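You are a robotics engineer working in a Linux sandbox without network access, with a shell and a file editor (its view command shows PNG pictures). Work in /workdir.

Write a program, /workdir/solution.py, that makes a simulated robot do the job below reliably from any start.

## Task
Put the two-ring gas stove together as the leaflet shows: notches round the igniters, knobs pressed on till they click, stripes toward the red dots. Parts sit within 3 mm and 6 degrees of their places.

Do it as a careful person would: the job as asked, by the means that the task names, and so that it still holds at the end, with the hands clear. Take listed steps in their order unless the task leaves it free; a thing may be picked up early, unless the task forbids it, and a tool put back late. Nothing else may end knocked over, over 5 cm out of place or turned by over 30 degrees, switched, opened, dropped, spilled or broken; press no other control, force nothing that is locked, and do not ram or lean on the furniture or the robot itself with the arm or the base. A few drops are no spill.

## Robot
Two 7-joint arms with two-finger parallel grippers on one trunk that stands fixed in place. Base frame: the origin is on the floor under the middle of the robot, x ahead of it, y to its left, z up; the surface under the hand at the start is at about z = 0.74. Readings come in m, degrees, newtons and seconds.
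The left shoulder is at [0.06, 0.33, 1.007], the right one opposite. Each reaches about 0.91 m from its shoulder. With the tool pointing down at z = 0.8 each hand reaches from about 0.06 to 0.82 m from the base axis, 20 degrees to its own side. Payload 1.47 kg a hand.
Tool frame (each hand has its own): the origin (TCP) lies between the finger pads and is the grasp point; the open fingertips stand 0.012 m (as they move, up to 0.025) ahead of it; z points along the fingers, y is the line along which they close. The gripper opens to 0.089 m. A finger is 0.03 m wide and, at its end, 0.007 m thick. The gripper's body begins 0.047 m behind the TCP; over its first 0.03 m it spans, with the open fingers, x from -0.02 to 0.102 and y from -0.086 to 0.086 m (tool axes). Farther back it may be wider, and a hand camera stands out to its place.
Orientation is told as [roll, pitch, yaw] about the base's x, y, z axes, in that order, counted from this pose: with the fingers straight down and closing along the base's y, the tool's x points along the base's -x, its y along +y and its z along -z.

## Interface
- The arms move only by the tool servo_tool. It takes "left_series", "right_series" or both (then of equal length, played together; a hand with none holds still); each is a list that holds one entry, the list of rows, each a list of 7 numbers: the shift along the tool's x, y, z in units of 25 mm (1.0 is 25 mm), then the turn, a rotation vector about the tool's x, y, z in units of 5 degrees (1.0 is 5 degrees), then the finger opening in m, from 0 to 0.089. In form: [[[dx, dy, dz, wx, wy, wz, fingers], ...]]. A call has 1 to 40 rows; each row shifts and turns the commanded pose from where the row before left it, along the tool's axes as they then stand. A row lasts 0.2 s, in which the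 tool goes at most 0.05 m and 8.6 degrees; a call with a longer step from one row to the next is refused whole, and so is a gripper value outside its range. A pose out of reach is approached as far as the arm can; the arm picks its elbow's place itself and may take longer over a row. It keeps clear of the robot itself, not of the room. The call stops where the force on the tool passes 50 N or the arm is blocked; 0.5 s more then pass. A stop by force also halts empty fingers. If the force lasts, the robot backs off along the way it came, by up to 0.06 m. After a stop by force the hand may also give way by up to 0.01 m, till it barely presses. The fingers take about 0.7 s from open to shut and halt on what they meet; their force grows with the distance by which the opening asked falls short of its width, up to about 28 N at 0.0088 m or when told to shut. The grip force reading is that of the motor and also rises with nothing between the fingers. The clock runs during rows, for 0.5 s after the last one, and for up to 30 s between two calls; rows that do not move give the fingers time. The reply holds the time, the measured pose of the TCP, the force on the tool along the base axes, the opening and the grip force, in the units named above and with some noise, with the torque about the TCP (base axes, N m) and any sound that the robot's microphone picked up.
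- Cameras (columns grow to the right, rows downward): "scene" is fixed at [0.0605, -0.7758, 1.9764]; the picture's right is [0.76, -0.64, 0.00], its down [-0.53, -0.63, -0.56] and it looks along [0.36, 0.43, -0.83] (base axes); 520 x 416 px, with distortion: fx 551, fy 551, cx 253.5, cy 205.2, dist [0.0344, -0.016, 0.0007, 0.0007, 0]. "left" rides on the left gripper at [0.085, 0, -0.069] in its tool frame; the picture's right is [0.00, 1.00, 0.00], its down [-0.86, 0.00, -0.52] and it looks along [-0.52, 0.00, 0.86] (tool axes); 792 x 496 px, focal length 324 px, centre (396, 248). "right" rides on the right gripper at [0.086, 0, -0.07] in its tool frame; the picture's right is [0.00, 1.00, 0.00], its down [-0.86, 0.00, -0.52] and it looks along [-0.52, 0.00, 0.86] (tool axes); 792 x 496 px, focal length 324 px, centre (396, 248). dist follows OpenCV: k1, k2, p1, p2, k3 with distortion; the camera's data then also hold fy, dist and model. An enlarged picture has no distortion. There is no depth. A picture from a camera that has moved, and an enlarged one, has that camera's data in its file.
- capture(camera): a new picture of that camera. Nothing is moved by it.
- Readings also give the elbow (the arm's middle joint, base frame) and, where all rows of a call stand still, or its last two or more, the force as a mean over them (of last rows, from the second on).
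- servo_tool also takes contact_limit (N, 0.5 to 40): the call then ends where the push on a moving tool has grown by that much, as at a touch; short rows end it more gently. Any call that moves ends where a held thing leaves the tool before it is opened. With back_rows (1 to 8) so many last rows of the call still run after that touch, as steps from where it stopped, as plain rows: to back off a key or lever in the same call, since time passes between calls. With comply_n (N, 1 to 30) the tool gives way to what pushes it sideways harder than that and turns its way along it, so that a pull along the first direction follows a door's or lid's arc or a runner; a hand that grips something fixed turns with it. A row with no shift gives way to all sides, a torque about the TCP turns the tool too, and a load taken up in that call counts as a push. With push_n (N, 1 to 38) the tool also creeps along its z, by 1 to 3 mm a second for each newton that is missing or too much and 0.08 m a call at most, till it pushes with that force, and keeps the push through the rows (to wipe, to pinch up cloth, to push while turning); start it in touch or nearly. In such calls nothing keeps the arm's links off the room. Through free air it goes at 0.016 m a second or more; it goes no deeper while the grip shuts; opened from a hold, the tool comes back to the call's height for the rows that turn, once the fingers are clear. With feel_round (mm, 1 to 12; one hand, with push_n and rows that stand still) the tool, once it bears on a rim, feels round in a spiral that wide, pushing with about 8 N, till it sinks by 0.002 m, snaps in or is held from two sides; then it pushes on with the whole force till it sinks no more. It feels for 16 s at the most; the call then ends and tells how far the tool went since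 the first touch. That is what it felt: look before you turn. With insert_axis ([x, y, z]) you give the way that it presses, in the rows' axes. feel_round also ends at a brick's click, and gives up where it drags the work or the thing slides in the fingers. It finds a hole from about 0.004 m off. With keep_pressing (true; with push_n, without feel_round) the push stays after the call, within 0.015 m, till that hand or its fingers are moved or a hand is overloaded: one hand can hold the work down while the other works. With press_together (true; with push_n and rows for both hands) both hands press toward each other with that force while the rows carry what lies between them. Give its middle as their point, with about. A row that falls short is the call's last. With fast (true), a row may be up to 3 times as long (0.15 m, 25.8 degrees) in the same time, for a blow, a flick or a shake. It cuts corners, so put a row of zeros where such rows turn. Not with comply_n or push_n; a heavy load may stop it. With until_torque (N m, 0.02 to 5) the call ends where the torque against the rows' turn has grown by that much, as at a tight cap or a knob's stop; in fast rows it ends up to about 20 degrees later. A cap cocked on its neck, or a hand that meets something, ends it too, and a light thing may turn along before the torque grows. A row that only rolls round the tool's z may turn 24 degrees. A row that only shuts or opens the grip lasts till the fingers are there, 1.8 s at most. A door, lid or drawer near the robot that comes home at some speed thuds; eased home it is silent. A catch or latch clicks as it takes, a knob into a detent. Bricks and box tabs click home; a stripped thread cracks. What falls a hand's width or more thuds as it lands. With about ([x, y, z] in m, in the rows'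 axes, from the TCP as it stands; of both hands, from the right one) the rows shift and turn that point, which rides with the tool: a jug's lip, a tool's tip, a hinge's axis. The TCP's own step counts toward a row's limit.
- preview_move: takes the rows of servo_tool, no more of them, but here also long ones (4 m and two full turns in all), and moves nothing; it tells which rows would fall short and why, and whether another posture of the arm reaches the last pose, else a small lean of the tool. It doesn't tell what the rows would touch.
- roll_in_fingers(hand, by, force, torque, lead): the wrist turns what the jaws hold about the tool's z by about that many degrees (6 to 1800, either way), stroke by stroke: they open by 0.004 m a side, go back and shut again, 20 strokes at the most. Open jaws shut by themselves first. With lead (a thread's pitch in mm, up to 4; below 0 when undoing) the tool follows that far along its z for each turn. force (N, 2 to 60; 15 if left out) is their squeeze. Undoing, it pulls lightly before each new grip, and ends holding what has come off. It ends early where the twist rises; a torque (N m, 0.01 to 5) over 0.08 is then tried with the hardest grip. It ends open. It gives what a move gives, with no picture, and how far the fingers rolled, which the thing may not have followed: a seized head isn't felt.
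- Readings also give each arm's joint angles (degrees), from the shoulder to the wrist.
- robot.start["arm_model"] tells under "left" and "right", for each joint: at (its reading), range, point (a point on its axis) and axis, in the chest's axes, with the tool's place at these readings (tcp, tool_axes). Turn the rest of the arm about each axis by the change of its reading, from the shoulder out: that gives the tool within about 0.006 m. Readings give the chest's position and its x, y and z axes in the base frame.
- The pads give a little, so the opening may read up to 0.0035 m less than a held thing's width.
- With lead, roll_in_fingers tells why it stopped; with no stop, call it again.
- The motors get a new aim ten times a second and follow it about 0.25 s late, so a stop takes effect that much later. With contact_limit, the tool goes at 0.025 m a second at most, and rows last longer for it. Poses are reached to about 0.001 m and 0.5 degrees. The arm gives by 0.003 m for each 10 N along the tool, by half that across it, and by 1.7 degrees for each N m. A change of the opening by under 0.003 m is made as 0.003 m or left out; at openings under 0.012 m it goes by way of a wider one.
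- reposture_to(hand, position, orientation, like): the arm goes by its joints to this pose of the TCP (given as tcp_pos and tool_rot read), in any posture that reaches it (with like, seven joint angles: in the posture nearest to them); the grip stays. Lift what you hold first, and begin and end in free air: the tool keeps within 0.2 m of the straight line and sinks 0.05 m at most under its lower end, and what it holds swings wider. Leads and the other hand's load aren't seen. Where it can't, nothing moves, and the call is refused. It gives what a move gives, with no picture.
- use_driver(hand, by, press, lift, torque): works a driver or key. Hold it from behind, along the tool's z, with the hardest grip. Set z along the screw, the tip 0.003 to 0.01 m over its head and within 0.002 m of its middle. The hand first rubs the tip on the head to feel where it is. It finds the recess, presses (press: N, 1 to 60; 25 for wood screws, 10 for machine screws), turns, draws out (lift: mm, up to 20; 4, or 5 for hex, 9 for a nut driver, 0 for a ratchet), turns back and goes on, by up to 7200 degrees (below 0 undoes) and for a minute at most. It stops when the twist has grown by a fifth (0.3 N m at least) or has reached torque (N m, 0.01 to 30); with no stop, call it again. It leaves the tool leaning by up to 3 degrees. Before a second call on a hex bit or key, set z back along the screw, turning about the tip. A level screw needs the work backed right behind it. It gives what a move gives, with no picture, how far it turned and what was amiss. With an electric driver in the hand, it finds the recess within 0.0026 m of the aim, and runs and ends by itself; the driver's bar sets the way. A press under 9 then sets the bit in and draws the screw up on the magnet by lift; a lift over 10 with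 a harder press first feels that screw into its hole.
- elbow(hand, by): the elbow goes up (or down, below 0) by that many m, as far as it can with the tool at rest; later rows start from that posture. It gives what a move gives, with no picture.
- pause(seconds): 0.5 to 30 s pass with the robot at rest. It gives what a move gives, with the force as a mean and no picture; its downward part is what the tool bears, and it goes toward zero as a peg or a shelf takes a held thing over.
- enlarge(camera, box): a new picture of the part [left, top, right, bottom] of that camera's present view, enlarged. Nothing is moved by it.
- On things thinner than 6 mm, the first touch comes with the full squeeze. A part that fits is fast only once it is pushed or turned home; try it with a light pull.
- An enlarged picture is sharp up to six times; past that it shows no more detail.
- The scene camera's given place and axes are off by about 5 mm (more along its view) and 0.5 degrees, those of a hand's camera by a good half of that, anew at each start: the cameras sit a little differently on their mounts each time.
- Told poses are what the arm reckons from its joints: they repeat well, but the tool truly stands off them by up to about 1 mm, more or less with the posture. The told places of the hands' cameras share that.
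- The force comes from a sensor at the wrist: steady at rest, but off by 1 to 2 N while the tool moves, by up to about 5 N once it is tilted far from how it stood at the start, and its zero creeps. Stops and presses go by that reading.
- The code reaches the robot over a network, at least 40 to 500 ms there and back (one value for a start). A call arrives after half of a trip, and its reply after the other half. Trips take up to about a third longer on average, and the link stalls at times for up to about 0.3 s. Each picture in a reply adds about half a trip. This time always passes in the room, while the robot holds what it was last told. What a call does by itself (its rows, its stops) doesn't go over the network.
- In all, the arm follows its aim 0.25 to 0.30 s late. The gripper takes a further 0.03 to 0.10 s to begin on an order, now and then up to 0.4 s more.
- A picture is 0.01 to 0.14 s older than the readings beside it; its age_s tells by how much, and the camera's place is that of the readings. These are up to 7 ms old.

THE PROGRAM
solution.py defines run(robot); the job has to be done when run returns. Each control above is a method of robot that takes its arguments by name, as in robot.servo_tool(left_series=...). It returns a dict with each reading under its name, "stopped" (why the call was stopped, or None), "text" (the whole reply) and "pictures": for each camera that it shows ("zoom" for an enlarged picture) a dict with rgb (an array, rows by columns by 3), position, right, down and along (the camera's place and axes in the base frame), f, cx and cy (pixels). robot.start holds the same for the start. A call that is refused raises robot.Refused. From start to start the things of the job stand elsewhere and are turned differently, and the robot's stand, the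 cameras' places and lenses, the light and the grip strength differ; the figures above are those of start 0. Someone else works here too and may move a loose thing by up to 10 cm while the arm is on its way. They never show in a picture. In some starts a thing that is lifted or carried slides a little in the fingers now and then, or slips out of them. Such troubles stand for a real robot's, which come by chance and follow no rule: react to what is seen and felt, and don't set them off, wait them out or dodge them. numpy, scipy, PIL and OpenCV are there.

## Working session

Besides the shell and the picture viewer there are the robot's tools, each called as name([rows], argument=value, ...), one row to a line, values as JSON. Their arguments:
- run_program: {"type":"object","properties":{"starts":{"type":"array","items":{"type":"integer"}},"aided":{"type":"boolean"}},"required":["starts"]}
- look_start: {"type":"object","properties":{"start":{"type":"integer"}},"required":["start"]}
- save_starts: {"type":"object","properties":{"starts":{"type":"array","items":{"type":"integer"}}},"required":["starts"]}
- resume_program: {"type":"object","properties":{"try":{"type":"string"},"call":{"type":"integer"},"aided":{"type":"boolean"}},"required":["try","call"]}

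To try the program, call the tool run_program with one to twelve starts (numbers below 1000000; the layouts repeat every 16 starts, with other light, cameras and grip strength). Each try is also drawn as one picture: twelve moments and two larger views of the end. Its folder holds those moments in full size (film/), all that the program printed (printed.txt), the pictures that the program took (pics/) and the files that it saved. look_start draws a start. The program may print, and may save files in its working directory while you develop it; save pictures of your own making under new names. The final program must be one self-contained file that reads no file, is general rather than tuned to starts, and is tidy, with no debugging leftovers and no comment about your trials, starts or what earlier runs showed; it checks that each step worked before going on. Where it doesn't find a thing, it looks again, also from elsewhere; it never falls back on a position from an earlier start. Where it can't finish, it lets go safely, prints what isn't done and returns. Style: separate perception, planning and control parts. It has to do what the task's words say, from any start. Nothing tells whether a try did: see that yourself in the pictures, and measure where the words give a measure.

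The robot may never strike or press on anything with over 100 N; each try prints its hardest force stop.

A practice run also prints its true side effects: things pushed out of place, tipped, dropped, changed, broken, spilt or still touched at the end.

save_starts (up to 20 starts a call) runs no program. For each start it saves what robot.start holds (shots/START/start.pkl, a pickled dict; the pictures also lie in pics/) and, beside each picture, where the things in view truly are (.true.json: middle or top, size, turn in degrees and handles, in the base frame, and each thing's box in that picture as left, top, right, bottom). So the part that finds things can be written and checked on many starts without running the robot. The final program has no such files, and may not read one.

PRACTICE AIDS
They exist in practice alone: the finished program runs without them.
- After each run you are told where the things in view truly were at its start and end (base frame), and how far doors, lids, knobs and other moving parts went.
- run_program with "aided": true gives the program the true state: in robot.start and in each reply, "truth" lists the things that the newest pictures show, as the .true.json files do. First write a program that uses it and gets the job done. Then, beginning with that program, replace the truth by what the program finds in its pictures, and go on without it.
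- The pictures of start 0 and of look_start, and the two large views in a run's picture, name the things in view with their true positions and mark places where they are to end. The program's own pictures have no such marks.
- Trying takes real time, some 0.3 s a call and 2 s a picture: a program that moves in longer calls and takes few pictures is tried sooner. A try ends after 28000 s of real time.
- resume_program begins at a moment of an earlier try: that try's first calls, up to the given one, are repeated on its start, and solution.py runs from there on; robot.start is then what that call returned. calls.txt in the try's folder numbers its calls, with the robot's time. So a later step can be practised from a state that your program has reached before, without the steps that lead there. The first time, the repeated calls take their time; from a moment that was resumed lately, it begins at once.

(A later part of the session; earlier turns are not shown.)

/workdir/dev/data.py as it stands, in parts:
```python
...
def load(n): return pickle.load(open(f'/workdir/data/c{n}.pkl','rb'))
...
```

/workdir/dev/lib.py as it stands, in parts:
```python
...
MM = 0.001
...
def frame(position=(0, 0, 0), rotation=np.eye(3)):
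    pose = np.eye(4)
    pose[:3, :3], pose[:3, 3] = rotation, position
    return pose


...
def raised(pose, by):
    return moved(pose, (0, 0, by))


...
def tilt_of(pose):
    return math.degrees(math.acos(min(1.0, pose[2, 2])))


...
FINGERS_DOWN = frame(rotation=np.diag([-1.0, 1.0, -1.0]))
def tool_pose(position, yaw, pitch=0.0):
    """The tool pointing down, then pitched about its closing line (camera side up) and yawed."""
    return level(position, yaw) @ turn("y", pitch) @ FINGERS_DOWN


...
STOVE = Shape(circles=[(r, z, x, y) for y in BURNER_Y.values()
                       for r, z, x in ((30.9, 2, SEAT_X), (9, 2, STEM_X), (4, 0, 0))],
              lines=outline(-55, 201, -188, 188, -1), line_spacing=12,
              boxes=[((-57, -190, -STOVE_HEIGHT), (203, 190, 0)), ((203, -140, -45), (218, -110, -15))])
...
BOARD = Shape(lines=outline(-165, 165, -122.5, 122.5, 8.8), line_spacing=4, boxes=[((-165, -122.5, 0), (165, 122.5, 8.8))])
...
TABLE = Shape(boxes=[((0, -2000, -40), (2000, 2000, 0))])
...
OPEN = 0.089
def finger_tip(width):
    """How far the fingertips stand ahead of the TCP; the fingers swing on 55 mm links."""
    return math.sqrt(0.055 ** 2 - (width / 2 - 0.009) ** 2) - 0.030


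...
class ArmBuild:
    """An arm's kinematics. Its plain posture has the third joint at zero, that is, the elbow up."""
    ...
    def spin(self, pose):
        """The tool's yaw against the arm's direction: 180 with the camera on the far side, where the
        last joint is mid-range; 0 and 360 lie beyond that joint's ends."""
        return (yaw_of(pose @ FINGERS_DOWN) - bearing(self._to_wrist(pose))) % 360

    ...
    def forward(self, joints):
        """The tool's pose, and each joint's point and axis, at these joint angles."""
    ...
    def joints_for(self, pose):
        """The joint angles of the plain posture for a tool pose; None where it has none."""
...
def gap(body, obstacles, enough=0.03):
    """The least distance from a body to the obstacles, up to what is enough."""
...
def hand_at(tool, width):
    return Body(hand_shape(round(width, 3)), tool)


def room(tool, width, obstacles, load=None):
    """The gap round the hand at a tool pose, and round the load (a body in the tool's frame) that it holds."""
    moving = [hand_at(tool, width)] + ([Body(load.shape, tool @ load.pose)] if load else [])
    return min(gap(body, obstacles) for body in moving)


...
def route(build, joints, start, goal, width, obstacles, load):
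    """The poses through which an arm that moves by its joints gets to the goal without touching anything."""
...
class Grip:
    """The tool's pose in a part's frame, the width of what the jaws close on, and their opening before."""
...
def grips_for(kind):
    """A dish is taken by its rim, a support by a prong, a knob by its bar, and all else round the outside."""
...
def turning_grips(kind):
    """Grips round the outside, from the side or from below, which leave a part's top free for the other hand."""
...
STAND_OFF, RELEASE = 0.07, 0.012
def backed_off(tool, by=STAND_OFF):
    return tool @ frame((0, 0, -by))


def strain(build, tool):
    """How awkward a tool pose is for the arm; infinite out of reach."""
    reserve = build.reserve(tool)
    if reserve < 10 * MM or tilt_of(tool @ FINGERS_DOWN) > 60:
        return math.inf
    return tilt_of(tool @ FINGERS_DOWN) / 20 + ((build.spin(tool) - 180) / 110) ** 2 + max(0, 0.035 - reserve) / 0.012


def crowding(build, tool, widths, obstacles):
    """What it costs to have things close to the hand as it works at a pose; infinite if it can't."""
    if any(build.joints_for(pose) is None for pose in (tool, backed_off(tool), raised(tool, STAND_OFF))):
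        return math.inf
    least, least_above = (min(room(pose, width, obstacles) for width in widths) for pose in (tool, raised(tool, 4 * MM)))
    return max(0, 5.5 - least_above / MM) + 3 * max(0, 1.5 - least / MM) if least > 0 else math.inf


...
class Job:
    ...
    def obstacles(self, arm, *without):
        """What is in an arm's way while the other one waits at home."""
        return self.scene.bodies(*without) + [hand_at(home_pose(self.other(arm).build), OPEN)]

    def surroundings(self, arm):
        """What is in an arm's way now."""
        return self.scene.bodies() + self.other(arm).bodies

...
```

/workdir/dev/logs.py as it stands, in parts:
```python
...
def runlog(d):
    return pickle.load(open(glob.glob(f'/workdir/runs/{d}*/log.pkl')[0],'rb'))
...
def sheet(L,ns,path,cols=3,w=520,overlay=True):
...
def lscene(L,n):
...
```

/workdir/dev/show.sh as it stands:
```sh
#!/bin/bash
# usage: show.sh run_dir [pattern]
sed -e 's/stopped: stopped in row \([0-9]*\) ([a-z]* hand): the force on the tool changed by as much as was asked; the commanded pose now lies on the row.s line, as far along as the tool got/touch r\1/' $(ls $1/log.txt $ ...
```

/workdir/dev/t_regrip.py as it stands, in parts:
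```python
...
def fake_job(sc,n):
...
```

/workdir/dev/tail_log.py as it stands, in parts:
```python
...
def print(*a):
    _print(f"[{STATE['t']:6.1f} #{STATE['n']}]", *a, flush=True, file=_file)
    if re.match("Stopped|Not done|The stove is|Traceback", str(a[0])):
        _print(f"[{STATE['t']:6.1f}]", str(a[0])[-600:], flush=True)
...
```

```bash
cd /workdir; for s in 61 64; do echo == $s; W=230 dev/show.sh runs/026_start$s "DROP|LANDED|Trouble|step (set|turn)|stopped [0-9]|leant|NOT" | sed -e "s/'box'.*//" ; done
```

```text
== 61
[ 136.8 #77]    DROP drip dish of the large burner at step 3/12 (0.5657 0.3227 0.8210 yaw -19.7 tilt 0.0)
[ 139.0 #79]    LANDED {'name': 'drip dish', 'centre': [0.56, 0.347, 0.762], 'size': [0.116, 0.116, 0.013], 'yaw': 6.0, 'tilt': 7, 'foot_top_z': [0.747, 0.777]}
[ 139.0 #79] Trouble with the drip dish of the large burner: it slipped out of the fingers.
[ 230.2 #133]    DROP drip dish of the small burner at step 8/13 (0.5811 -0.1641 0.8217 yaw 41.0 tilt 0.0)
[ 232.3 #135]    LANDED {'name': 'drip dish', 'centre': [0.58, -0.211, 0.792], 'size': [0.116, 0.116, 0.013], 'yaw': 62.0, 'tilt': 28, 'foot_top_z': [0.75, 0.834]}
[ 232.3 #135] Trouble with the drip dish of the small burner: it slipped out of the fingers.
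[ 371.2 #215]    DROP small burner head at step 17/24 (0.6697 -0.1509 0.8255 yaw 149.6 tilt 0.1)
[ 373.4 #217]    LANDED {'name': 'small burner head', 'centre': [0.669, -0.162, 0.812], 'size': [0.047, 0.047, 0.017], 'yaw': -128.0, 'tilt': 21, 'foot_top_z': [0.793, 0.832]}
[ 373.4 #217] Trouble with the small burner head: it slipped out of the fingers.
[ 395.2 #230] Trouble with the small burner head: the robot refused: it found no way there; nothing moved.
[ 517.1 #283]    DROP large flame ring at step 0/8 (0.6315 0.2687 0.8217 yaw -2.8 tilt 0.1)
[ 519.4 #285]    LANDED {'name': 'large flame ring', 'centre': [0.633, 0.294, 0.754], 'size': [0.047, 0.047, 0.011], 'yaw': 98.0, 'tilt': 0, 'foot_top_z': [0.749, 0.76]}
[ 519.4 #285] Trouble with the large flame ring: it slipped out of the fingers.
[ 615.6 #340]    DROP small flame ring at step 1/8 (0.6522 -0.2110 0.8251 yaw -4.8 tilt 0.2)
[ 617.8 #342]    LANDED {'name': 'small flame ring', 'centre': [0.657, -0.218, 0.751], 'size': [0.036, 0.036, 0.011], 'yaw': -99.0, 'tilt': 19, 'foot_top_z': [0.739, 0.763]}
[ 617.8 #342] Trouble with the small flame ring: it slipped out of the fingers.
[ 903.4 #507]    DROP knob of the large burner at step 0/11 (0.4486 0.1425 0.8119 yaw -62.1 tilt 0.2)
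[ 905.5 #509]    LANDED {'name': 'stove knob', 'centre': [0.445, 0.147, 0.753], 'size': [0.034, 0.034, 0.026], 'yaw': -160.0, 'tilt': 0, 'foot_top_z': [0.74, 0.766]}
[ 905.5 #509] Trouble with the knob of the large burner: it slipped out of the fingers.
== 64
[ 142.6 #77]    DROP drip dish of the large burner at step 0/12 (0.5217 0.3533 0.8211 yaw -3.8 tilt 0.2)
[ 144.8 #79]    LANDED {'name': 'drip dish', 'centre': [0.505, 0.374, 0.755], 'size': [0.116, 0.116, 0.013], 'yaw': -101.0, 'tilt': 0, 'foot_top_z': [0.749, 0.762]}
[ 144.8 #79] Trouble with the drip dish of the large burner: it slipped out of the fingers.
[ 395.2 #231]    DROP small flame ring at step 1/7 (0.6402 -0.2427 0.8264 yaw 6.1 tilt 0.1)
[ 397.4 #233]    LANDED {'name': 'small flame ring', 'centre': [0.644, -0.284, 0.754], 'size': [0.036, 0.036, 0.011], 'yaw': 85.0, 'tilt': 180, 'foot_top_z': [0.749, 0.76]}
[ 397.4 #233] Trouble with the small flame ring: it slipped out of the fingers.
[ 527.2 #294]    DROP large burner lid at step 5/8 (0.6129 0.0698 0.8426 yaw -27.5 tilt 0.0)
[ 529.4 #296]    LANDED {'name': 'large burner lid', 'centre': [0.634, 0.107, 0.809], 'size': [0.055, 0.055, 0.009], 'yaw': -115.0, 'tilt': 20, 'foot_top_z': [0.792, 0.826]}
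[ 529.4 #296] Trouble with the large burner lid: it slipped out of the fingers.
[ 688.7 #374] Trouble with the pan support of the large burner: it slipped out of the fingers.
[ 750.1 #404]    DROP pan support of the large burner at step 3/8 (0.6273 0.1378 0.8471 yaw 55.3 tilt 0.1)
[ 752.3 #406]    LANDED {'name': 'round pan support', 'centre': [0.642, 0.174, 0.802], 'size': [0.128, 0.128, 0.046], 'yaw': -77.0, 'tilt': 32, 'foot_top_z': [0.743, 0.861]}
[ 752.3 #406] Trouble with the pan support of the large burner: it slipped out of the fingers.
[ 906.8 #488]    DROP knob of the large burner at step 2/6 (0.4748 0.0749 0.8204 yaw 11.4 tilt 0.0)
[ 909.1 #490]    LANDED {'name': 'stove knob', 'centre': [0.469, 0.091, 0.753], 'size': [0.034, 0.034, 0.026], 'yaw': -68.0, 'tilt': 0, 'foot_top_z': [0.74, 0.766]}
[ 909.1 #490] Trouble with the knob of the large burner: it slipped out of the fingers.
[1046.9 #548]    DROP knob of the small burner at step 8/26 (0.4571 -0.1044 0.8157 yaw 116.8 tilt 0.2)
[1049.2 #550]    LANDED {'name': 'stove knob', 'centre': [0.455, -0.103, 0.753], 'size': [0.034, 0.034, 0.026], 'yaw': 36.0, 'tilt': 0, 'foot_top_z': [0.74, 0.766]}
[1049.2 #550] Trouble with the knob of the small burner: it slipped out of the fingers.
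```

```bash
cd /workdir && for s in 62 63; do echo == $s; W=260 dev/show.sh runs/026_start$s "DROP|LANDED|Trouble|step (set|turn)|stopped [0-9]|leant|NOT" | sed -e "s/'box'.*//" ; done
```

```text
== 62
[ 142.0 #77]    DROP drip dish of the large burner at step 5/13 (0.5336 0.2914 0.8204 yaw -27.6 tilt 0.2)
[ 144.2 #79]    LANDED {'name': 'drip dish', 'centre': [0.531, 0.319, 0.764], 'size': [0.116, 0.116, 0.013], 'yaw': -16.0, 'tilt': 9, 'foot_top_z': [0.748, 0.779]}
[ 144.2 #79] Trouble with the drip dish of the large burner: it slipped out of the fingers.
[ 279.5 #161]    DROP large burner head at step 2/7 (0.5461 0.2191 0.8226 yaw 165.8 tilt 0.1)
[ 281.8 #163]    LANDED {'name': 'large burner head', 'centre': [0.544, 0.279, 0.757], 'size': [0.057, 0.058, 0.017], 'yaw': 107.0, 'tilt': 180, 'foot_top_z': [0.749, 0.766]}
[ 281.8 #163] Trouble with the large burner head: it slipped out of the fingers.
[ 335.4 #185]    grip: left step turn_over cost 0.0 tilt 0 spin 111 open 0.072
[ 463.4 #253]    DROP small burner head at step 1/7 (0.5408 -0.1466 0.8227 yaw -158.9 tilt 0.2)
[ 465.6 #255]    LANDED {'name': 'small burner head', 'centre': [0.536, -0.167, 0.757], 'size': [0.047, 0.047, 0.017], 'yaw': -61.0, 'tilt': 0, 'foot_top_z': [0.749, 0.766]}
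[ 465.6 #255] Trouble with the small burner head: it slipped out of the fingers.
[ 619.1 #339]    DROP small flame ring at step 5/10 (0.5731 -0.0885 0.8317 yaw -43.5 tilt 0.0)
[ 621.4 #341]    LANDED {'name': 'small flame ring', 'centre': [0.574, -0.107, 0.809], 'size': [0.036, 0.036, 0.011], 'yaw': 34.0, 'tilt': 27, 'foot_top_z': [0.793, 0.825]}
[ 621.4 #341] Trouble with the small flame ring: it slipped out of the fingers.
[ 825.0 #450]    DROP pan support of the large burner at step 14/18 (0.5421 0.2084 0.8419 yaw -42.0 tilt 0.2)
[ 827.2 #452]    LANDED {'name': 'round pan support', 'centre': [0.553, 0.282, 0.8], 'size': [0.128, 0.128, 0.046], 'yaw': -173.0, 'tilt': 29, 'foot_top_z': [0.745, 0.854]}
[ 827.2 #452] Trouble with the pan support of the large burner: it slipped out of the fingers.
[ 976.1 #532]    DROP knob of the large burner at step 7/15 (0.4383 0.2386 0.8239 yaw -38.0 tilt 0.1)
[ 978.3 #534]    LANDED {'name': 'stove knob', 'centre': [0.457, 0.26, 0.757], 'size': [0.034, 0.034, 0.026], 'yaw': 172.0, 'tilt': 90, 'foot_top_z': [0.738, 0.776]}
[ 978.3 #534] Trouble with the knob of the large burner: it slipped out of the fingers.
[1250.6 #652] Trouble with the knob of the small burner: no hand can get a grip on it.
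[1337.0 #670] Trouble with the knob of the small burner: no hand can get a grip on it.
[1498.5 #723] Trouble with the knob of the small burner: no hand can get a grip on it.
[1722.3 #794] Trouble with the knob of the small burner: it isn't to be seen.
[1790.9 #829] Trouble with the knob of the small burner: no hand can get a grip on it.
[1875.9 #847] Trouble with the knob of the small burner: no hand can get a grip on it.
[2111.2 #918] Trouble with the knob of the small burner: it isn't to be seen.
[2318.5 #990] Trouble with the knob of the small burner: no hand can get a grip on it.
[2509.1 #1052] Trouble with the knob of the small burner: no hand can get a grip on it.
[2601.6 #1087] Trouble with the knob of the small burner: it isn't to be seen.
== 63
[ 161.3 #102]    DROP drip dish of the small burner at step 4/13 (0.6105 -0.2254 0.8278 yaw 35.8 tilt 0.2)
[ 163.3 #104]    LANDED {'name': 'drip dish', 'centre': [0.592, -0.235, 0.762], 'size': [0.116, 0.116, 0.013], 'yaw': 71.0, 'tilt': 7, 'foot_top_z': [0.747, 0.776]}
[ 163.3 #104] Trouble with the drip dish of the small burner: it slipped out of the fingers.
[ 262.0 #162]    DROP large burner head at step 3/7 (0.6419 0.2441 0.8232 yaw 170.3 tilt 0.1)
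[ 264.1 #164]    LANDED {'name': 'large burner head', 'centre': [0.638, 0.263, 0.804], 'size': [0.057, 0.058, 0.017], 'yaw': -105.0, 'tilt': 0, 'foot_top_z': [0.796, 0.813]}
[ 264.1 #164] Trouble with the large burner head: it slipped out of the fingers.
[ 362.7 #216] Trouble with the small burner head: the fingers closed to 0.0 mm instead of 46.8.
[ 585.0 #355]    DROP small burner lid at step 2/8 (0.7500 -0.1035 0.8314 yaw 13.1 tilt 2.7)
[ 587.1 #357]    LANDED {'name': 'small burner lid', 'centre': [0.77, -0.118, 0.751], 'size': [0.044, 0.044, 0.009], 'yaw': -171.0, 'tilt': 18, 'foot_top_z': [0.739, 0.763]}
[ 587.1 #357] Trouble with the small burner lid: it slipped out of the fingers.
[ 630.7 #379] Trouble with the small burner lid: no hand can get a grip on it.
[ 683.1 #399] Trouble with the small burner lid: no hand can get a grip on it.
[ 736.8 #419] Trouble with the small burner lid: no hand can get a grip on it.
[ 813.4 #456] Trouble with the small burner lid: no hand can get a grip on it.
[ 868.2 #476] Trouble with the small burner lid: no hand can get a grip on it.
[ 924.2 #496] Trouble with the small burner lid: no hand can get a grip on it.
[ 982.5 #516] Trouble with the small burner lid: no hand can get a grip on it.
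[1040.2 #536] Trouble with the small burner lid: no hand can get a grip on it.
[1119.6 #572] Trouble with the small burner lid: no hand can get a grip on it.
[1176.3 #592] Trouble with the small burner lid: no hand can get a grip on it.
[1234.2 #612] Trouble with the small burner lid: no hand can get a grip on it.
```

```bash
cd /workdir && cat dev/logs.py dev/t_regrip.py; W=330 dev/show.sh runs/026_start62 | awk '{n=$0; sub(/.*#/,"",n); n=n+0; if (n>=534 && n<=800) print}' | grep -v "~" | cut -c1-330
```

```text
import sys,pickle,glob; sys.path.insert(0,'/workdir/dev')
from data import *
def runlog(d):
    return pickle.load(open(glob.glob(f'/workdir/runs/{d}*/log.pkl')[0],'rb'))
def lview(e):
    p=dict(e['picture']); p['rgb']=cv2.imdecode(p['rgb'],cv2.IMREAD_UNCHANGED)
    return View(p,e['pose'],[Body(Shape(boxes=finger_boxes(e['width'])),e['tool'])])
ALLK={k.name:k for k in KINDS.values()}
def sheet(L,ns,path,cols=3,w=520,overlay=True):
    ims=[]
    for e in L['views']:
        if e['n'] in ns:
            v=lview(e); evs=[x for x in L['events'] if x['n']==e['n'] and x['kind']!='guide']
            im=draw(v,[Body(ALLK[x['kind']].shape,x['pose']) for x in evs[-1:]] if overlay else [])
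            im=cv2.resize(im,(w,int(w*im.shape[0]/im.shape[1])),interpolation=cv2.INTER_AREA)
            ims.append(text(im,f"#{e['n']} {' '.join(e['ctx'][-1:])}"))
    h=max(i.shape[0] for i in ims); ims=[np.pad(i,((0,h-i.shape[0]),(0,0),(0,0))) for i in ims]
    while len(ims)%cols: ims.append(np.zeros_like(ims[0]))
    out=np.vstack([np.hstack(ims[i:i+cols]) for i in range(0,len(ims),cols)])
    cv2.imwrite(path,out[...,::-1])
if __name__=='__main__':
    a,b=int(sys.argv[2]),int(sys.argv[3])
    sheet(runlog(sys.argv[1]),range(a,b+1),'/workdir/v.png',overlay=len(sys.argv)<5)
def lscene(L,n):
    s=[x for x in L['scenes'] if x['n']<n][-1]; sc=Scene(); sc.stove=s['stove']
    class TM: pass
    sc.table_map=TM(); sc.table_map.height,sc.table_map.front,sc.table_map.sides=s['height'],s['front'],s['sides']
    sc.table=Body(TABLE,level((s['front'],0,s['height']))); sc.walls=[Body(WALL,p) for p in s['walls']]
    sc.furnishings=[Body(BOARD if b else LEAFLET,p) for b,p in s['furnishings']]
    for p,(pose,done) in zip(sc.parts,s['parts']): p.pose,p.done,p.located=pose,done,pose is not None
    return sc
import sys,os; sys.path.insert(0,'/workdir/dev')
from t_search import *
class R: pass
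def fake_job(sc,n):
    r=R(); r.start=pickle.load(open(f'/workdir/shots/{n%16}/start.pkl','rb')); job=Job(r); job.scene=sc; job.legs=0
    for a in job.arms:
        a.pose=home_pose(a.build); a.joints=a.build.joints_for(a.pose)
        def put(p,a=a):
            a.pose=p; a.joints=a.build.joints_for(p); job.legs+=1
            if a.joints is None: raise Setback('FAKE unreachable')
        def opening(o,a=a): a.opening=a.width=min(o,OPEN); a.load=None
        def grasp(body,grip,a=a,put=put):
            put(body.pose@grip.tool); a.width=a.held_width=grip.width; a.opening=0; a.load=Body(body.shape,inverse(grip.tool)); job.notes.append(f"{a.side[0]} g{grip.cost:.1f} room {room(a.pose,grip.opening,job.scene.bodies(job.part)+job.other(a).bodies[:1])*1e3:.1f} tool tilt {tilt_of(a.pose@FINGERS_DOWN):.0f} z {a.pose[2,3]:.2f}")
        a.reposture=put; a.set_opening=opening; a.grasp=grasp
        a.move=lambda *g,speed=0,put=put: put(g[-1])
        a.lower=lambda place,h,s,a=a,put=put: put(place@inverse(a.load.pose))
    job.measure_load=lambda *a:None; job.notes=[]
    return job
def plan(job,part):
    job.part=part; t=time.time()
    try:
        arm,grip,step=job.choose_grip(part,[]); t1=time.time()-t
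        job.travel(arm,backed_off(part.pose@grip.tool)); job.pick(arm,part,grip)
        if step==job.install: job.hover(arm,part)
        else: step(arm,part); job.park()
        return f"{step.__name__:9} {' | '.join(job.notes)} legs {job.legs} {t1:.0f}+{time.time()-t-t1:.0f}s"
    except Setback as e: return f"FAIL {e} {job.notes} {time.time()-t:.0f}s <<<<"
def one(c):
    cv2.setNumThreads(1)
    sc,part,x,w,z=setup(*c); T=x['truth']; f=f'/workdir/tmp/pose_{c[0]}_{c[1]}.pkl'
    if not os.path.exists(f):
        Z=sc.look_for(part,z,level(T['centre']),0.09)
        if Z: Z=sc.look_for(part,z,Z[0].pose,0.09)
        pickle.dump(Z[0].pose if Z else None,open(f,'wb'))
    pose=pickle.load(open(f,'rb'))
    if pose is None: return f'{c} {part.kind.name} none'
    part.pose,part.located=sc.settled(part.kind,pose),True
    return f"{c[0]}:{c[1]:<4} {part.kind.name:18} tilt {tilt_of(pose):3.0f} z {pose[2,3]:.3f} "+plan(fake_job(sc,int(c[0])),part)
if __name__=='__main__':
    from multiprocessing import Pool
    cs=list(cases())
    if sys.argv[1:]: cs=[c for c in cs if f'{c[0]}:{c[1]}' in sys.argv[1:] or any(a in setup(*c)[1].kind.name for a in sys.argv[1:])]
    with Pool(2) as p:
        for l in sorted(p.map(one,cs,1),key=lambda l:l[8:27].split()[-1]): print(l)
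[ 978.3 #534]    LANDED {'name': 'stove knob', 'centre': [0.457, 0.26, 0.757], 'size': [0.034, 0.034, 0.026], 'yaw': 172.0, 'tilt': 90, 'foot_top_z': [0.738, 0.776]}
[ 978.3 #534] Trouble with the knob of the large burner: it slipped out of the fingers.
[ 978.3 #534] == knob of the large burner (try 2)
[1015.1 #563] stove (0.4979 0.0505 0.7963 yaw 0.1 tilt 0.0) table front 0.346 [-0.52  0.68] walls [np.float64(0.675)]
[1015.1 #563] furnishings ['(0.5560 -0.2850 0.7398 yaw 0.0 tilt 0.0)', '(0.5620 0.3930 0.7398 yaw 1.0 tilt 0.0)', '(0.8020 0.0690 0.7398 yaw -11.5 tilt 0.0)']
[1015.1 #563]     knob of the large burner (0.5502 -0.4646 0.7406 yaw 138.8 tilt 0.4)
[1015.1 #563]     knob of the small burner (0.5502 -0.4646 0.7405 yaw 138.4 tilt 1.0)
[1045.7 #572]    look_for 3 views (0.09,) ['w2.06 q1.50 (0.5500 -0.4649 0.7402 yaw 138.2 tilt 0.7) err[0.15 0.16 0.18 0.71 0.23]']
[1045.7 #572]    grip: right step install cost 0.0 tilt 0 spin 154 open 0.024
[1057.9 #576]      remeasure: q 1.51 (0.5501 -0.4650 0.7401 yaw 138.2 tilt 0.5) moved [-0.14 -0.03  0.15] [ 0.5  -0.19 -0.05] err[0.24 0.09 0.07 0.54 0.18]
[1057.9 #576]      remeasure: q 1.64 (0.5504 -0.4652 0.7401 yaw 138.1 tilt 0.3) moved [-0.34 -0.06  0.04] [-0.3   0.36 -0.05] err[ 0.43 -0.09  0.11  0.26  0.13]
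[1065.3 #579]    grasp: right width 0.0111
[1077.4 #585]      measure_load: q 1.58 (0.5094 0.1436 0.8242 yaw -0.6 tilt 1.3) moved [-0.21  0.07 -0.28] [ 0.17  1.42 -0.4 ] err[-0.34  0.58 -0.8   1.32 -0.6 ]
[1077.4 #586]      guide: match 0.83 (0.4725 0.1434 0.7958 yaw 0.1 tilt 0.0) moved [-0.17 -0.08 -0.44]
[1087.3 #591]    lower: left over 1.7 mm
[1096.0 #596]      confirms: q 1.60 (0.4725 0.1436 0.7986 yaw 0.7 tilt 0.4) moved [0.02 0.23 0.25] [0.05 0.36 0.6 ] err[-0.41  0.57 -0.41  0.37 -0.34]
[1096.0 #596] The knob of the large burner is in place.
[1096.0 #596] == knob of the small burner (try 1)
[1118.8 #607]    look_for 3 views (0.18,) []
[1176.0 #633] stove (0.4979 0.0505 0.7963 yaw 0.1 tilt 0.0) table front 0.346 [-0.52  0.68] walls [np.float64(0.675)]
[1176.0 #633] furnishings ['(0.5560 -0.2850 0.7398 yaw 0.5 tilt 0.0)', '(0.5620 0.3930 0.7398 yaw 1.0 tilt 0.0)', '(0.8020 0.0690 0.7398 yaw -11.5 tilt 0.0)']
[1176.0 #633]     knob of the small burner (0.5502 -0.4646 0.7405 yaw 138.4 tilt 1.0)
[1176.0 #633]    look_for 8 views () ['w0.19 q0.88 (0.4757 -0.1370 0.7547 yaw -2.1 tilt 115.0) err[   2.67 -291.82  -62.79  115.     -3.12]', 'w0.08 q0.58 (0.5530 0.1565 0.8298 yaw -174.1 tilt 123.6) err[  76.6    23.78   10.56  123.58 -175.09]']
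[1224.1 #643]    look_for 3 views (0.09,) ['w0.18 q0.62 (0.5442 0.1638 0.7922 yaw -97.1 tilt 39.5) err[ 78.92  17.87  -9.81  39.53 -98.12]']
[1250.6 #652]    look_for 3 views (0.09,) ['w0.27 q0.76 (0.4544 0.2487 0.7609 yaw -47.2 tilt 92.8) err[-0.95  1.6   3.28  2.77 50.8 ]']
[1250.6 #652] Trouble with the knob of the small burner: no hand can get a grip on it.
[1250.6 #652] == knob of the small burner (try 2)
[1297.9 #661]    look_for 3 views (0.18,) ['w0.30 q0.97 (0.4548 0.2472 0.7564 yaw -8.4 tilt 93.0) err[-0.3  -0.01 -1.33  3.   89.59]', 'w0.05 q0.63 (0.6036 0.1947 0.8328 yaw 3.0 tilt 129.7) err[137.78  44.67  12.52 129.73   1.97]']
[1337.0 #670]    look_for 3 views (0.09,) ['w1.03 q1.31 (0.4547 0.2479 0.7578 yaw -22.7 tilt 91.5) err[-0.41  0.77  0.44  1.47 75.32]']
[1337.0 #670] Trouble with the knob of the small burner: no hand can get a grip on it.
[1337.0 #670] == knob of the small burner (try 3)
[1383.5 #679]    look_for 3 views (0.18,) ['w0.05 q0.59 (0.5480 0.1207 0.8230 yaw 103.4 tilt 108.3) err[ 86.29 -17.35   6.88 108.26 102.38]']
[1426.4 #688]    look_for 3 views (0.09,) []
[1467.6 #713] stove (0.4979 0.0505 0.7963 yaw 0.1 tilt 0.0) table front 0.346 [-0.52  0.68] walls [np.float64(0.678)]
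[1467.6 #713] furnishings ['(0.5560 -0.2850 0.7398 yaw 0.0 tilt 0.0)', '(0.5620 0.3930 0.7398 yaw 1.0 tilt 0.0)', '(0.8020 0.0690 0.7398 yaw -11.5 tilt 0.0)']
[1467.6 #713]     knob of the small burner (0.4541 0.2468 0.7584 yaw -23.6 tilt 93.4)
[1498.5 #723]    look_for 3 views (0.09,) ['w0.98 q1.27 (0.4546 0.2478 0.7578 yaw -20.4 tilt 91.5) err[-0.42  0.63  0.46  1.48 77.59]']
[1498.5 #723] Trouble with the knob of the small burner: no hand can get a grip on it.
[1498.5 #723] == knob of the small burner (try 4)
[1545.7 #732]    look_for 3 views (0.18,) ['w0.28 q0.94 (0.4547 0.2466 0.7559 yaw -9.7 tilt 93.8) err[-0.35 -0.54 -2.    3.85 88.3 ]', 'w0.07 q0.63 (0.5616 0.2050 0.8128 yaw -2.2 tilt 68.9) err[93.85 51.04  5.52 68.91 -3.21]']
[1586.5 #741]    look_for 3 views (0.09,) ['w0.08 q0.55 (0.4543 0.2526 0.7682 yaw -27.7 tilt 139.1) err[-0.3   0.75  1.41 49.1  70.33]']
[1607.5 #750]    look_for 3 views (0.09,) []
[1648.6 #775] stove (0.4979 0.0505 0.7963 yaw 0.1 tilt 0.0) table front 0.346 [-0.52  0.68] walls [np.float64(0.675)]
[1648.6 #775] furnishings ['(0.5560 -0.2850 0.7398 yaw 0.0 tilt 0.0)', '(0.5620 0.3930 0.7398 yaw 1.0 tilt 0.0)', '(0.8020 0.0690 0.7398 yaw -11.5 tilt 0.0)']
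[1648.6 #775]     knob of the small burner (0.4540 0.2457 0.7614 yaw 164.2 tilt 97.4)
[1675.1 #785]    look_for 3 views (0.09,) []
[1675.1 #785]    look_for 8 views () ['w0.03 q0.56 (0.5604 0.1278 0.8294 yaw 49.5 tilt 117.4) err[ 75.82 -15.35  11.45 117.36  48.45]']
[1722.3 #794]    look_for 3 views (0.09,) []
[1722.3 #794] Trouble with the knob of the small burner: it isn't to be seen.
[1722.3 #794] == knob of the small burner (try 5)
```

```bash
cd /workdir && python3 - <<'EOF'
import sys; sys.path.insert(0,'dev')
from logs import *
L=runlog('026_start62'); 
ns=[e['n'] for e in L['views'] if 653<=e['n']<=670]
print(ns)
L2=runlog('026_start63'); ns2=[e['n'] for e in L2['views'] if 358<=e['n']<=379]; print(ns2)
sheet(L,ns,'tmp/a.png',cols=3,w=500); sheet(L2,ns2,'tmp/b.png',cols=3,w=500)
cv2.imwrite('v.png',np.vstack([cv2.imread('tmp/a.png'),cv2.imread('tmp/b.png')]))
EOF
W=330 dev/show.sh runs/026_start63 | awk '{n=$0; sub(/.*#/,"",n); n=n+0; if (n>=357 && n<=400) print}' | grep -v "~" | cut -c1-330
```

```text
[655, 658, 661, 664, 667, 670]
[363, 366, 369, 372, 375, 379]
[ 587.1 #357]    LANDED {'name': 'small burner lid', 'centre': [0.77, -0.118, 0.751], 'size': [0.044, 0.044, 0.009], 'yaw': -171.0, 'tilt': 18, 'foot_top_z': [0.739, 0.763]}
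[ 587.1 #357] Trouble with the small burner lid: it slipped out of the fingers.
[ 587.1 #357] == small burner lid (try 2)
[ 606.4 #369]    look_for 3 views (0.18,) ['w0.33 q0.84 (0.7693 -0.1187 0.7461 yaw 72.6 tilt 17.9) err[-0.59  0.65 -0.6  -0.15  0.  ]', 'w0.03 q0.58 (0.6830 -0.0218 0.8348 yaw -92.0 tilt 81.3) err[-87.2   91.73  84.5   63.33   0.  ]']
[ 630.7 #379]    look_for 3 views (0.09,) ['w0.67 q1.06 (0.7695 -0.1190 0.7468 yaw 0.0 tilt 18.1) err[-0.51  0.4   0.09  0.08  0.  ]']
[ 630.7 #379] Trouble with the small burner lid: no hand can get a grip on it.
[ 630.7 #379] == small burner lid (try 3)
[ 659.5 #389]    look_for 3 views (0.18,) ['w0.34 q0.79 (0.7695 -0.1189 0.7465 yaw -0.2 tilt 17.7) err[-0.39  0.44 -0.22 -0.31  0.  ]', 'w0.02 q0.55 (0.6946 -0.0077 0.8143 yaw -107.1 tilt 31.6) err[-75.84 107.95  67.12  13.58   0.  ]']
[ 683.1 #399]    look_for 3 views (0.09,) ['w0.68 q1.07 (0.7693 -0.1192 0.7472 yaw -0.0 tilt 18.2) err[-0.66  0.18  0.49  0.15  0.  ]']
[ 683.1 #399] Trouble with the small burner lid: no hand can get a grip on it.
[ 683.1 #399] == small burner lid (try 4)
```

View /workdir/v.png

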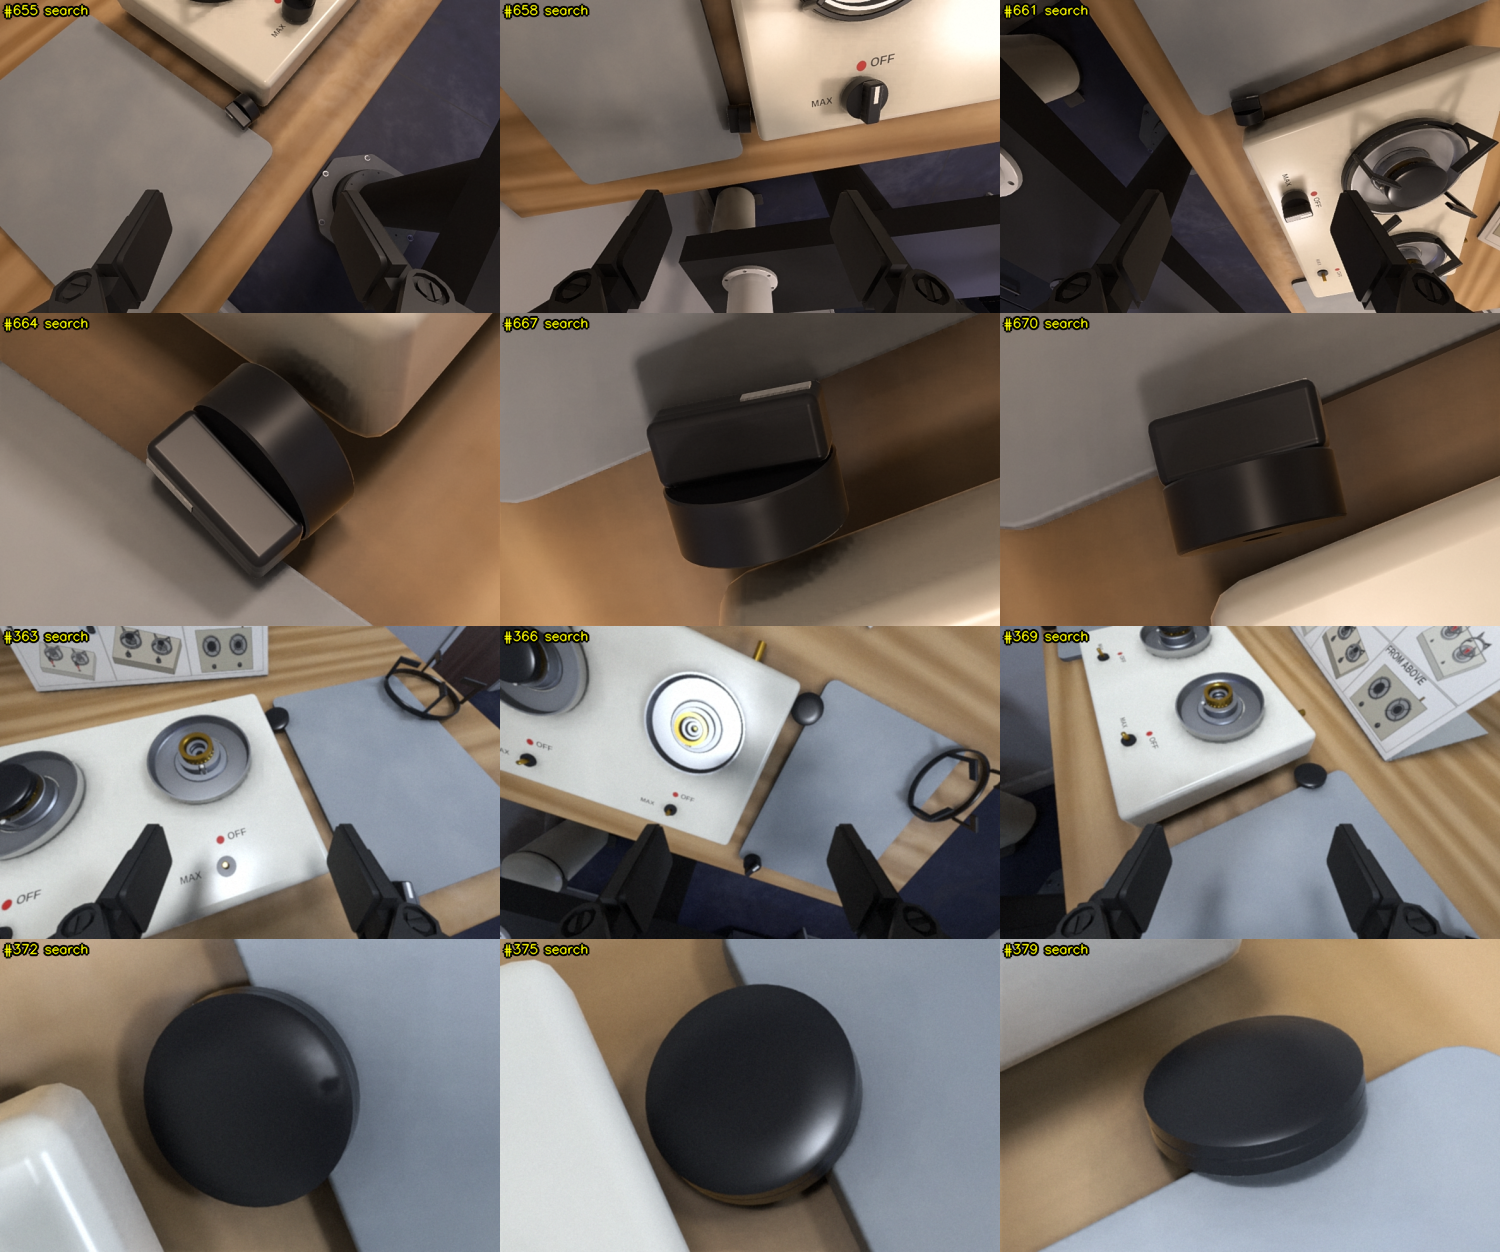

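```bash
cd /workdir && export OMP_NUM_THREADS=1 OPENBLAS_NUM_THREADS=1 && cat > dev/t_why.py <<'EOF'
import sys; sys.path.insert(0,'/workdir/dev')
from t_regrip import *
def case(run,n,index,start):
    L=runlog(run); sc=lscene(L,n); part=sc.parts[index]; part.located=True
    return fake_job(sc,start),part
if __name__=='__main__':
  for args in (('026_start62',672,11,62),('026_start63',381,7,63)):
    job,part=case(*args); print(part,part.pose[:3,3],tilt_of(part.pose))
    for arm in job.arms:
        obs=job.obstacles(arm,part)
        for name,grips in (('for',grips_for(part.kind)),('turn',turning_grips(part.kind))):
            g1=[g for g in grips if strain(arm.build,part.pose@g.tool)<math.inf]
            g2=[g for g in g1 if all(arm.build.joints_for(p) is not None for p in (part.pose@g.tool,backed_off(part.pose@g.tool),raised(part.pose@g.tool,STAND_OFF)))]
            rs=sorted((min(room(part.pose@g.tool,w,obs) for w in (g.width,g.opening)) for g in g2),reverse=True)
            print(arm.side,name,len(grips),len(g1),len(g2),np.round(np.array(rs[:6])*1e3,1))
EOF
python3 dev/t_why.py
```

```text
knob of the small burner [0.45 0.25 0.76] 91.46678860790044
left for 532 0 0 []
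left turn 6696 1524 1130 [-6.5 -6.5 -7.2 -7.2 -7.7 -7.7]
right for 532 0 0 []
right turn 6696 852 618 [-10.1 -10.1 -10.1 -10.1 -10.4 -10.4]
small burner lid [ 0.77 -0.12  0.75] 18.082874836059162
left for 972 52 28 [-23.8 -23.8 -24.7 -24.9 -24.9 -25.8]
left turn 6696 12 12 [-27.9 -27.9 -28.  -28.  -29.  -29. ]
right for 972 150 130 [-2.1 -2.1 -2.5 -2.5 -7.1 -7.1]
right turn 6696 192 120 [-6.7 -6.7 -8.3 -8.3 -8.6 -8.6]
```

```bash
cd /workdir && export OMP_NUM_THREADS=1 OPENBLAS_NUM_THREADS=1 && cat > dev/t_why2.py <<'EOF'
import sys; sys.path.insert(0,'/workdir/dev')
from t_why import *
def any_grips(kind):
    _, radius, low, high = kind.shape.tubes[0, :4]
    grips=[]
    for yaw,pitch,u,depth in itertools.product(range(0,360,10),range(-180,180,10),(-11,0,11),(-1,1.6,5)):
        tool=tool_pose((0,0,(low+high)/2),yaw,pitch)@frame((u*MM,0,depth*MM-finger_tip(2*radius)))
        g=Grip(tool,2*radius,2*radius+7*MM,(5-depth)/2+abs(u)/11); object.__setattr__(g,'p',(yaw,pitch,u,depth)); grips.append(g)
    return grips
for args in (('026_start62',672,11,62),('026_start63',381,7,63)):
    job,part=case(*args); print(part,part.pose[:3,3],tilt_of(part.pose))
    for arm in job.arms:
        obs=job.obstacles(arm,part); t=time.time()
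        grips=any_grips(part.kind)
        g1=[g for g in grips if strain(arm.build,part.pose@g.tool)<math.inf]
        rs=sorted(((min(room(part.pose@g.tool,w,obs) for w in (g.width,g.opening)),i) for i,g in enumerate(g1)),reverse=True)
        print(arm.side,len(grips),len(g1),sum(r>0 for r,_ in rs),f'{time.time()-t:.0f}s')
        for r,i in rs[:5]:
            g=g1[i]; tool=part.pose@g.tool
            print('   ',round(r*1e3,1),g.p,'tilt',round(tilt_of(tool@FINGERS_DOWN)),'crowd',round(crowding(arm.build,tool,(g.width,g.opening),obs),1),[ (round(gap(hand_at(tool,g.opening),[o])*1e3,1), 'stove' if o.shape is STOVE else 'board' if o.shape is BOARD else 'table' if o.shape is TABLE else 'x') for o in obs if gap(hand_at(tool,g.opening),[o])<0.006])
EOF
python3 dev/t_why2.py
```

```text
knob of the small burner [0.45 0.25 0.76] 91.46678860790044
left 11664 2196 32 28s
    5.9 (280, 90, 11, -1) tilt 5 crowd 0 [(np.float64(5.9), 'stove')]
    5.9 (100, -90, -11, -1) tilt 5 crowd 0 [(np.float64(5.9), 'stove')]
    5.1 (280, 90, 11, 1.6) tilt 5 crowd 0 [(np.float64(5.8), 'stove'), (np.float64(5.4), 'board')]
    5.1 (100, -90, -11, 1.6) tilt 5 crowd 0 [(np.float64(5.8), 'stove'), (np.float64(5.4), 'board'), (np.float64(5.7), 'x')]
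    3.4 (270, 100, 11, -1) tilt 17 crowd 2.1 [(np.float64(3.4), 'stove'), (np.float64(5.4), 'board')]
right 11664 1044 0 16s
    -0.5 (250, 110, 11, -1) tilt 38 crowd inf [(np.float64(2.7), 'table'), (np.float64(1.1), 'stove'), (np.float64(-0.5), 'board'), (np.float64(0.7), 'x')]
    -0.5 (70, -110, -11, -1) tilt 38 crowd inf [(np.float64(2.7), 'table'), (np.float64(1.1), 'stove'), (np.float64(-0.5), 'board'), (np.float64(0.7), 'x')]
    -2.0 (280, 110, 11, 1.6) tilt 19 crowd inf [(np.float64(-2.0), 'stove')]
    -2.0 (280, 110, 11, -1) tilt 19 crowd inf [(np.float64(-2.0), 'stove')]
    -2.3 (240, 120, 11, -1) tilt 51 crowd inf [(np.float64(-1.6), 'table'), (np.float64(-2.3), 'stove'), (np.float64(-2.2), 'board')]
small burner lid [ 0.77 -0.12  0.75] 18.082874836059162
left 11664 318 0 4s
    -24.8 (190, 40, 11, -1) tilt 40 crowd inf [(np.float64(-0.2), 'table'), (np.float64(-24.8), 'stove'), (np.float64(-14.9), 'x')]
    -24.8 (10, -40, -11, -1) tilt 40 crowd inf [(np.float64(-3.1), 'table'), (np.float64(-24.8), 'stove'), (np.float64(-5.1), 'board'), (np.float64(-14.9), 'x')]
    -25.0 (140, 30, 11, 1.6) tilt 43 crowd inf [(np.float64(-0.4), 'table'), (np.float64(-23.2), 'stove'), (np.float64(-11.3), 'x'), (np.float64(5.1), 'board'), (np.float64(-12.9), 'x'), (np.float64(-14.7), 'x'), (np.float64(-17.7), 'x')]
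    -25.4 (190, 40, 0, 5) tilt 40 crowd inf [(np.float64(-11.0), 'table'), (np.float64(-25.4), 'stove'), (np.float64(-1.8), 'board'), (np.float64(-12.4), 'x')]
    -25.4 (10, -40, 0, 5) tilt 40 crowd inf [(np.float64(-13.9), 'table'), (np.float64(-25.4), 'stove'), (np.float64(-13.0), 'board'), (np.float64(-12.4), 'x')]
right 11664 1030 12 12s
    2.5 (260, 60, 11, -1) tilt 42 crowd 0.9 [(np.float64(4.7), 'stove'), (np.float64(2.5), 'board')]
    2.4 (260, 60, 11, 1.6) tilt 42 crowd 2.6 [(np.float64(6.0), 'table'), (np.float64(2.9), 'stove'), (np.float64(2.4), 'board')]
    2.1 (260, 70, 11, 1.6) tilt 52 crowd 0.3 [(np.float64(5.6), 'table'), (np.float64(2.1), 'board'), (np.float64(3.4), 'x')]
    2.1 (260, 70, 11, -1) tilt 52 crowd 0.1 [(np.float64(2.1), 'board'), (np.float64(5.2), 'x')]
    1.7 (260, 50, 11, -1) tilt 32 crowd 3.8 [(np.float64(1.7), 'stove'), (np.float64(3.1), 'board')]
```

```bash
cd /workdir && W=330 dev/show.sh runs/026_start61 | awk '{n=$0; sub(/.*#/,"",n); n=n+0; if (n>=215 && n<=262) print}' | cut -c1-300; sed -n 215,235p runs/026_start61/calls.txt | tr '\n' ';'; grep -h "refused" runs/*/log.txt runs/*/printed.txt | cut -c1-200 | head -20; python3 - <<'EOF'
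import sys; sys.path.insert(0,'/workdir/dev')
from logs import *
L=runlog('026_start61')
r=pickle.load(open('/workdir/shots/13/start.pkl','rb'))
for e in L['views']:
    if 215<=e['n']<=250:
        b=ArmBuild(r,e['side']); print(e['n'],e['side'],e['tool'][:3,3].round(3),round(tilt_of(e['tool']@FINGERS_DOWN)),round(b.spin(e['tool'])),b.joints_for(e['tool']).round())
EOF
```

```text
[ 371.2 #215]    DROP small burner head at step 17/24 (0.6697 -0.1509 0.8255 yaw 149.6 tilt 0.1)
[ 373.4 #217]    LANDED {'name': 'small burner head', 'centre': [0.669, -0.162, 0.812], 'size': [0.047, 0.047, 0.017], 'yaw': -128.0, 'tilt': 21, 'foot_top_z': [0.793, 0.832]}
[ 373.4 #217] Trouble with the small burner head: it slipped out of the fingers.
[ 373.4 #217] == small burner head (try 2)
[ 395.2 #229]    look_for 3 views (0.18,) ['w1.02 q0.92 (0.6680 -0.1587 0.8047 yaw 143.9 tilt 20.4) err[-0.11  0.52  0.65 -0.65  1.85]', 'w0.29 q1.24 (0.6717 -0.0970 0.8460 yaw 157.0 tilt 137.3) err[ -3.04  65.26  27.77 116.34  15.01]']
[ 395.2 #230] Trouble with the small burner head: the robot refused: it found no way there; nothing moved.
[ 395.2 #230] == small burner head (try 3)
[ 426.7 #240]    look_for 3 views (0.18,) ['w1.08 q0.94 (0.6680 -0.1584 0.8046 yaw 143.3 tilt 20.6) err[-0.17  0.68  0.55 -0.39  1.34]', 'w0.14 q0.88 (0.6337 -0.1243 0.8240 yaw 77.2 tilt 89.8) err[-33.22  45.97  12.07  68.85 -64.79]']
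[ 457.5 #250]    look_for 3 views (0.09,) ['w1.16 q0.98 (0.6678 -0.1590 0.8044 yaw 143.9 tilt 20.3) err[-0.22  0.18  0.4  -0.71  1.95]']
[ 457.5 #250]    grip: right step install cost 0.0 tilt 20 spin 117 open 0.061
[ 470.2 #254]      remeasure: q 1.06 (0.6677 -0.1592 0.8043 yaw 143.9 tilt 20.4) moved [-0.04  0.21 -0.05] [ 0.01 -0.09 -0.02] err[-0.31  0.01  0.29 -0.64  1.94]
[ 470.2 #254]      remeasure: q 1.45 (0.6677 -0.1597 0.8046 yaw 144.0 tilt 20.5) moved [-0.14  0.34  0.44] [-0.15 -0.1   0.1 ] err[-0.36 -0.5   0.6  -0.48  2.03]
[ 477.6 #257]    grasp: right width 0.0465
[ 482.4 #261]      measure_load: q 1.33 (0.6026 -0.0787 0.8247 yaw -179.6 tilt 2.6) moved [ 1.4   0.43 -0.21] [-0.33 -2.38  0.3 ] err[-0.01 -0.76  1.23 -0.4   0.41]
[ 482.4 #262]      guide: match 0.79 (0.6451 -0.0936 0.7979 yaw 0.0 tilt 0.0) moved [ 0.47 -0.66  1.36]
215 371.2 s servo_tool;216 373.4 s pause;217 373.5 s capture;218 375.0 s servo_tool;219 376.9 s servo_tool;220 382.6 s reposture_to;221 384.1 s servo_tool;222 385.3 s pause;223 385.4 s capture;224 389.0 s reposture_to;225 390.2 s pause;226 390.4 s capture;227 394.1 s reposture_to;228 395.2 s pause;229 395.4 s capture;230 414.4 s reposture_to;231 415.5 s reposture_to;232 416.7 s pause;233 416.9 s capture;234 420.6 s reposture_to;235 421.8 s pause;[ 395.2 #230] Trouble with the small burner head: the robot refused: it found no way there; nothing moved.
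223 right [ 0.53 -0.08  0.89] 58 108 [ 44.  13.   0. 128. -84.  51. 131.]
226 right [ 0.68 -0.13  0.98] 2 180 [18. 42.  0. 56. -0. 85.  0.]
229 right [ 0.59 -0.26  0.89] 58 252 [  -9.   12.    0.  129.   85.   51. -132.]
234 right [ 0.53 -0.08  0.89] 58 107 [ 44.  13.   0. 128. -84.  51. 132.]
237 right [ 0.68 -0.13  0.98] 2 180 [18. 42.  0. 55. -0. 85.  0.]
240 right [ 0.59 -0.26  0.89] 58 252 [  -9.   12.    0.  128.   85.   51. -132.]
244 right [ 0.53 -0.09  0.89] 58 107 [ 43.  11.   0. 130. -84.  52. 132.]
247 right [ 0.67 -0.15  0.98] 2 180 [16. 38.  0. 62.  0. 83.  0.]
250 right [ 0.58 -0.28  0.89] 58 253 [ -11.   11.    0.  131.   84.   52. -132.]
```

```bash
cd /workdir && sed -n 236,252p runs/026_start61/calls.txt | tr '\n' ';'; python3 - <<'EOF'
import sys; sys.path.insert(0,'/workdir/dev')
from t_why import *
L=runlog('026_start61')
job,part=case('026_start61',232,3,61); arm=job.arms[1]; b=arm.build
V={e['n']:e for e in L['views']}
for a,c in ((229,234),(229,244),(240,244),(223,226),(226,229)):
    A,C=V[a]['tool'],V[c]['tool']
    ja,jc=b.joints_for(A),b.joints_for(C)
    P=np.array([b.forward(j)[0][:3,3] for j in np.linspace(ja,jc,21)])
    d=(C-A)[:3,3]; d/=np.linalg.norm(d); off=P-A[:3,3]; off-=np.outer(off@d,d)
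    print(a,c,'sink',round(min(A[2,3],C[2,3])-P[:,2].min(),3),'off',np.linalg.norm(off,axis=1).max().round(3),len(route(b,ja,A,C,OPEN,job.surroundings(arm),None)))
EOF
```

```text
236 421.9 s capture;237 425.5 s reposture_to;238 426.7 s pause;239 426.9 s capture;240 445.2 s reposture_to;241 446.3 s reposture_to;242 447.5 s pause;243 447.6 s enlarge;244 451.4 s reposture_to;245 452.5 s pause;246 452.7 s enlarge;247 456.3 s reposture_to;248 457.5 s pause;249 457.6 s enlarge;250 467.7 s reposture_to;251 469.0 s servo_tool;252 470.2 s pause;229 234 sink 0.083 off 0.139 2
229 244 sink 0.083 off 0.141 2
240 244 sink 0.083 off 0.141 2
223 226 sink 0.0 off 0.034 1
226 229 sink 0.0 off 0.034 1
```

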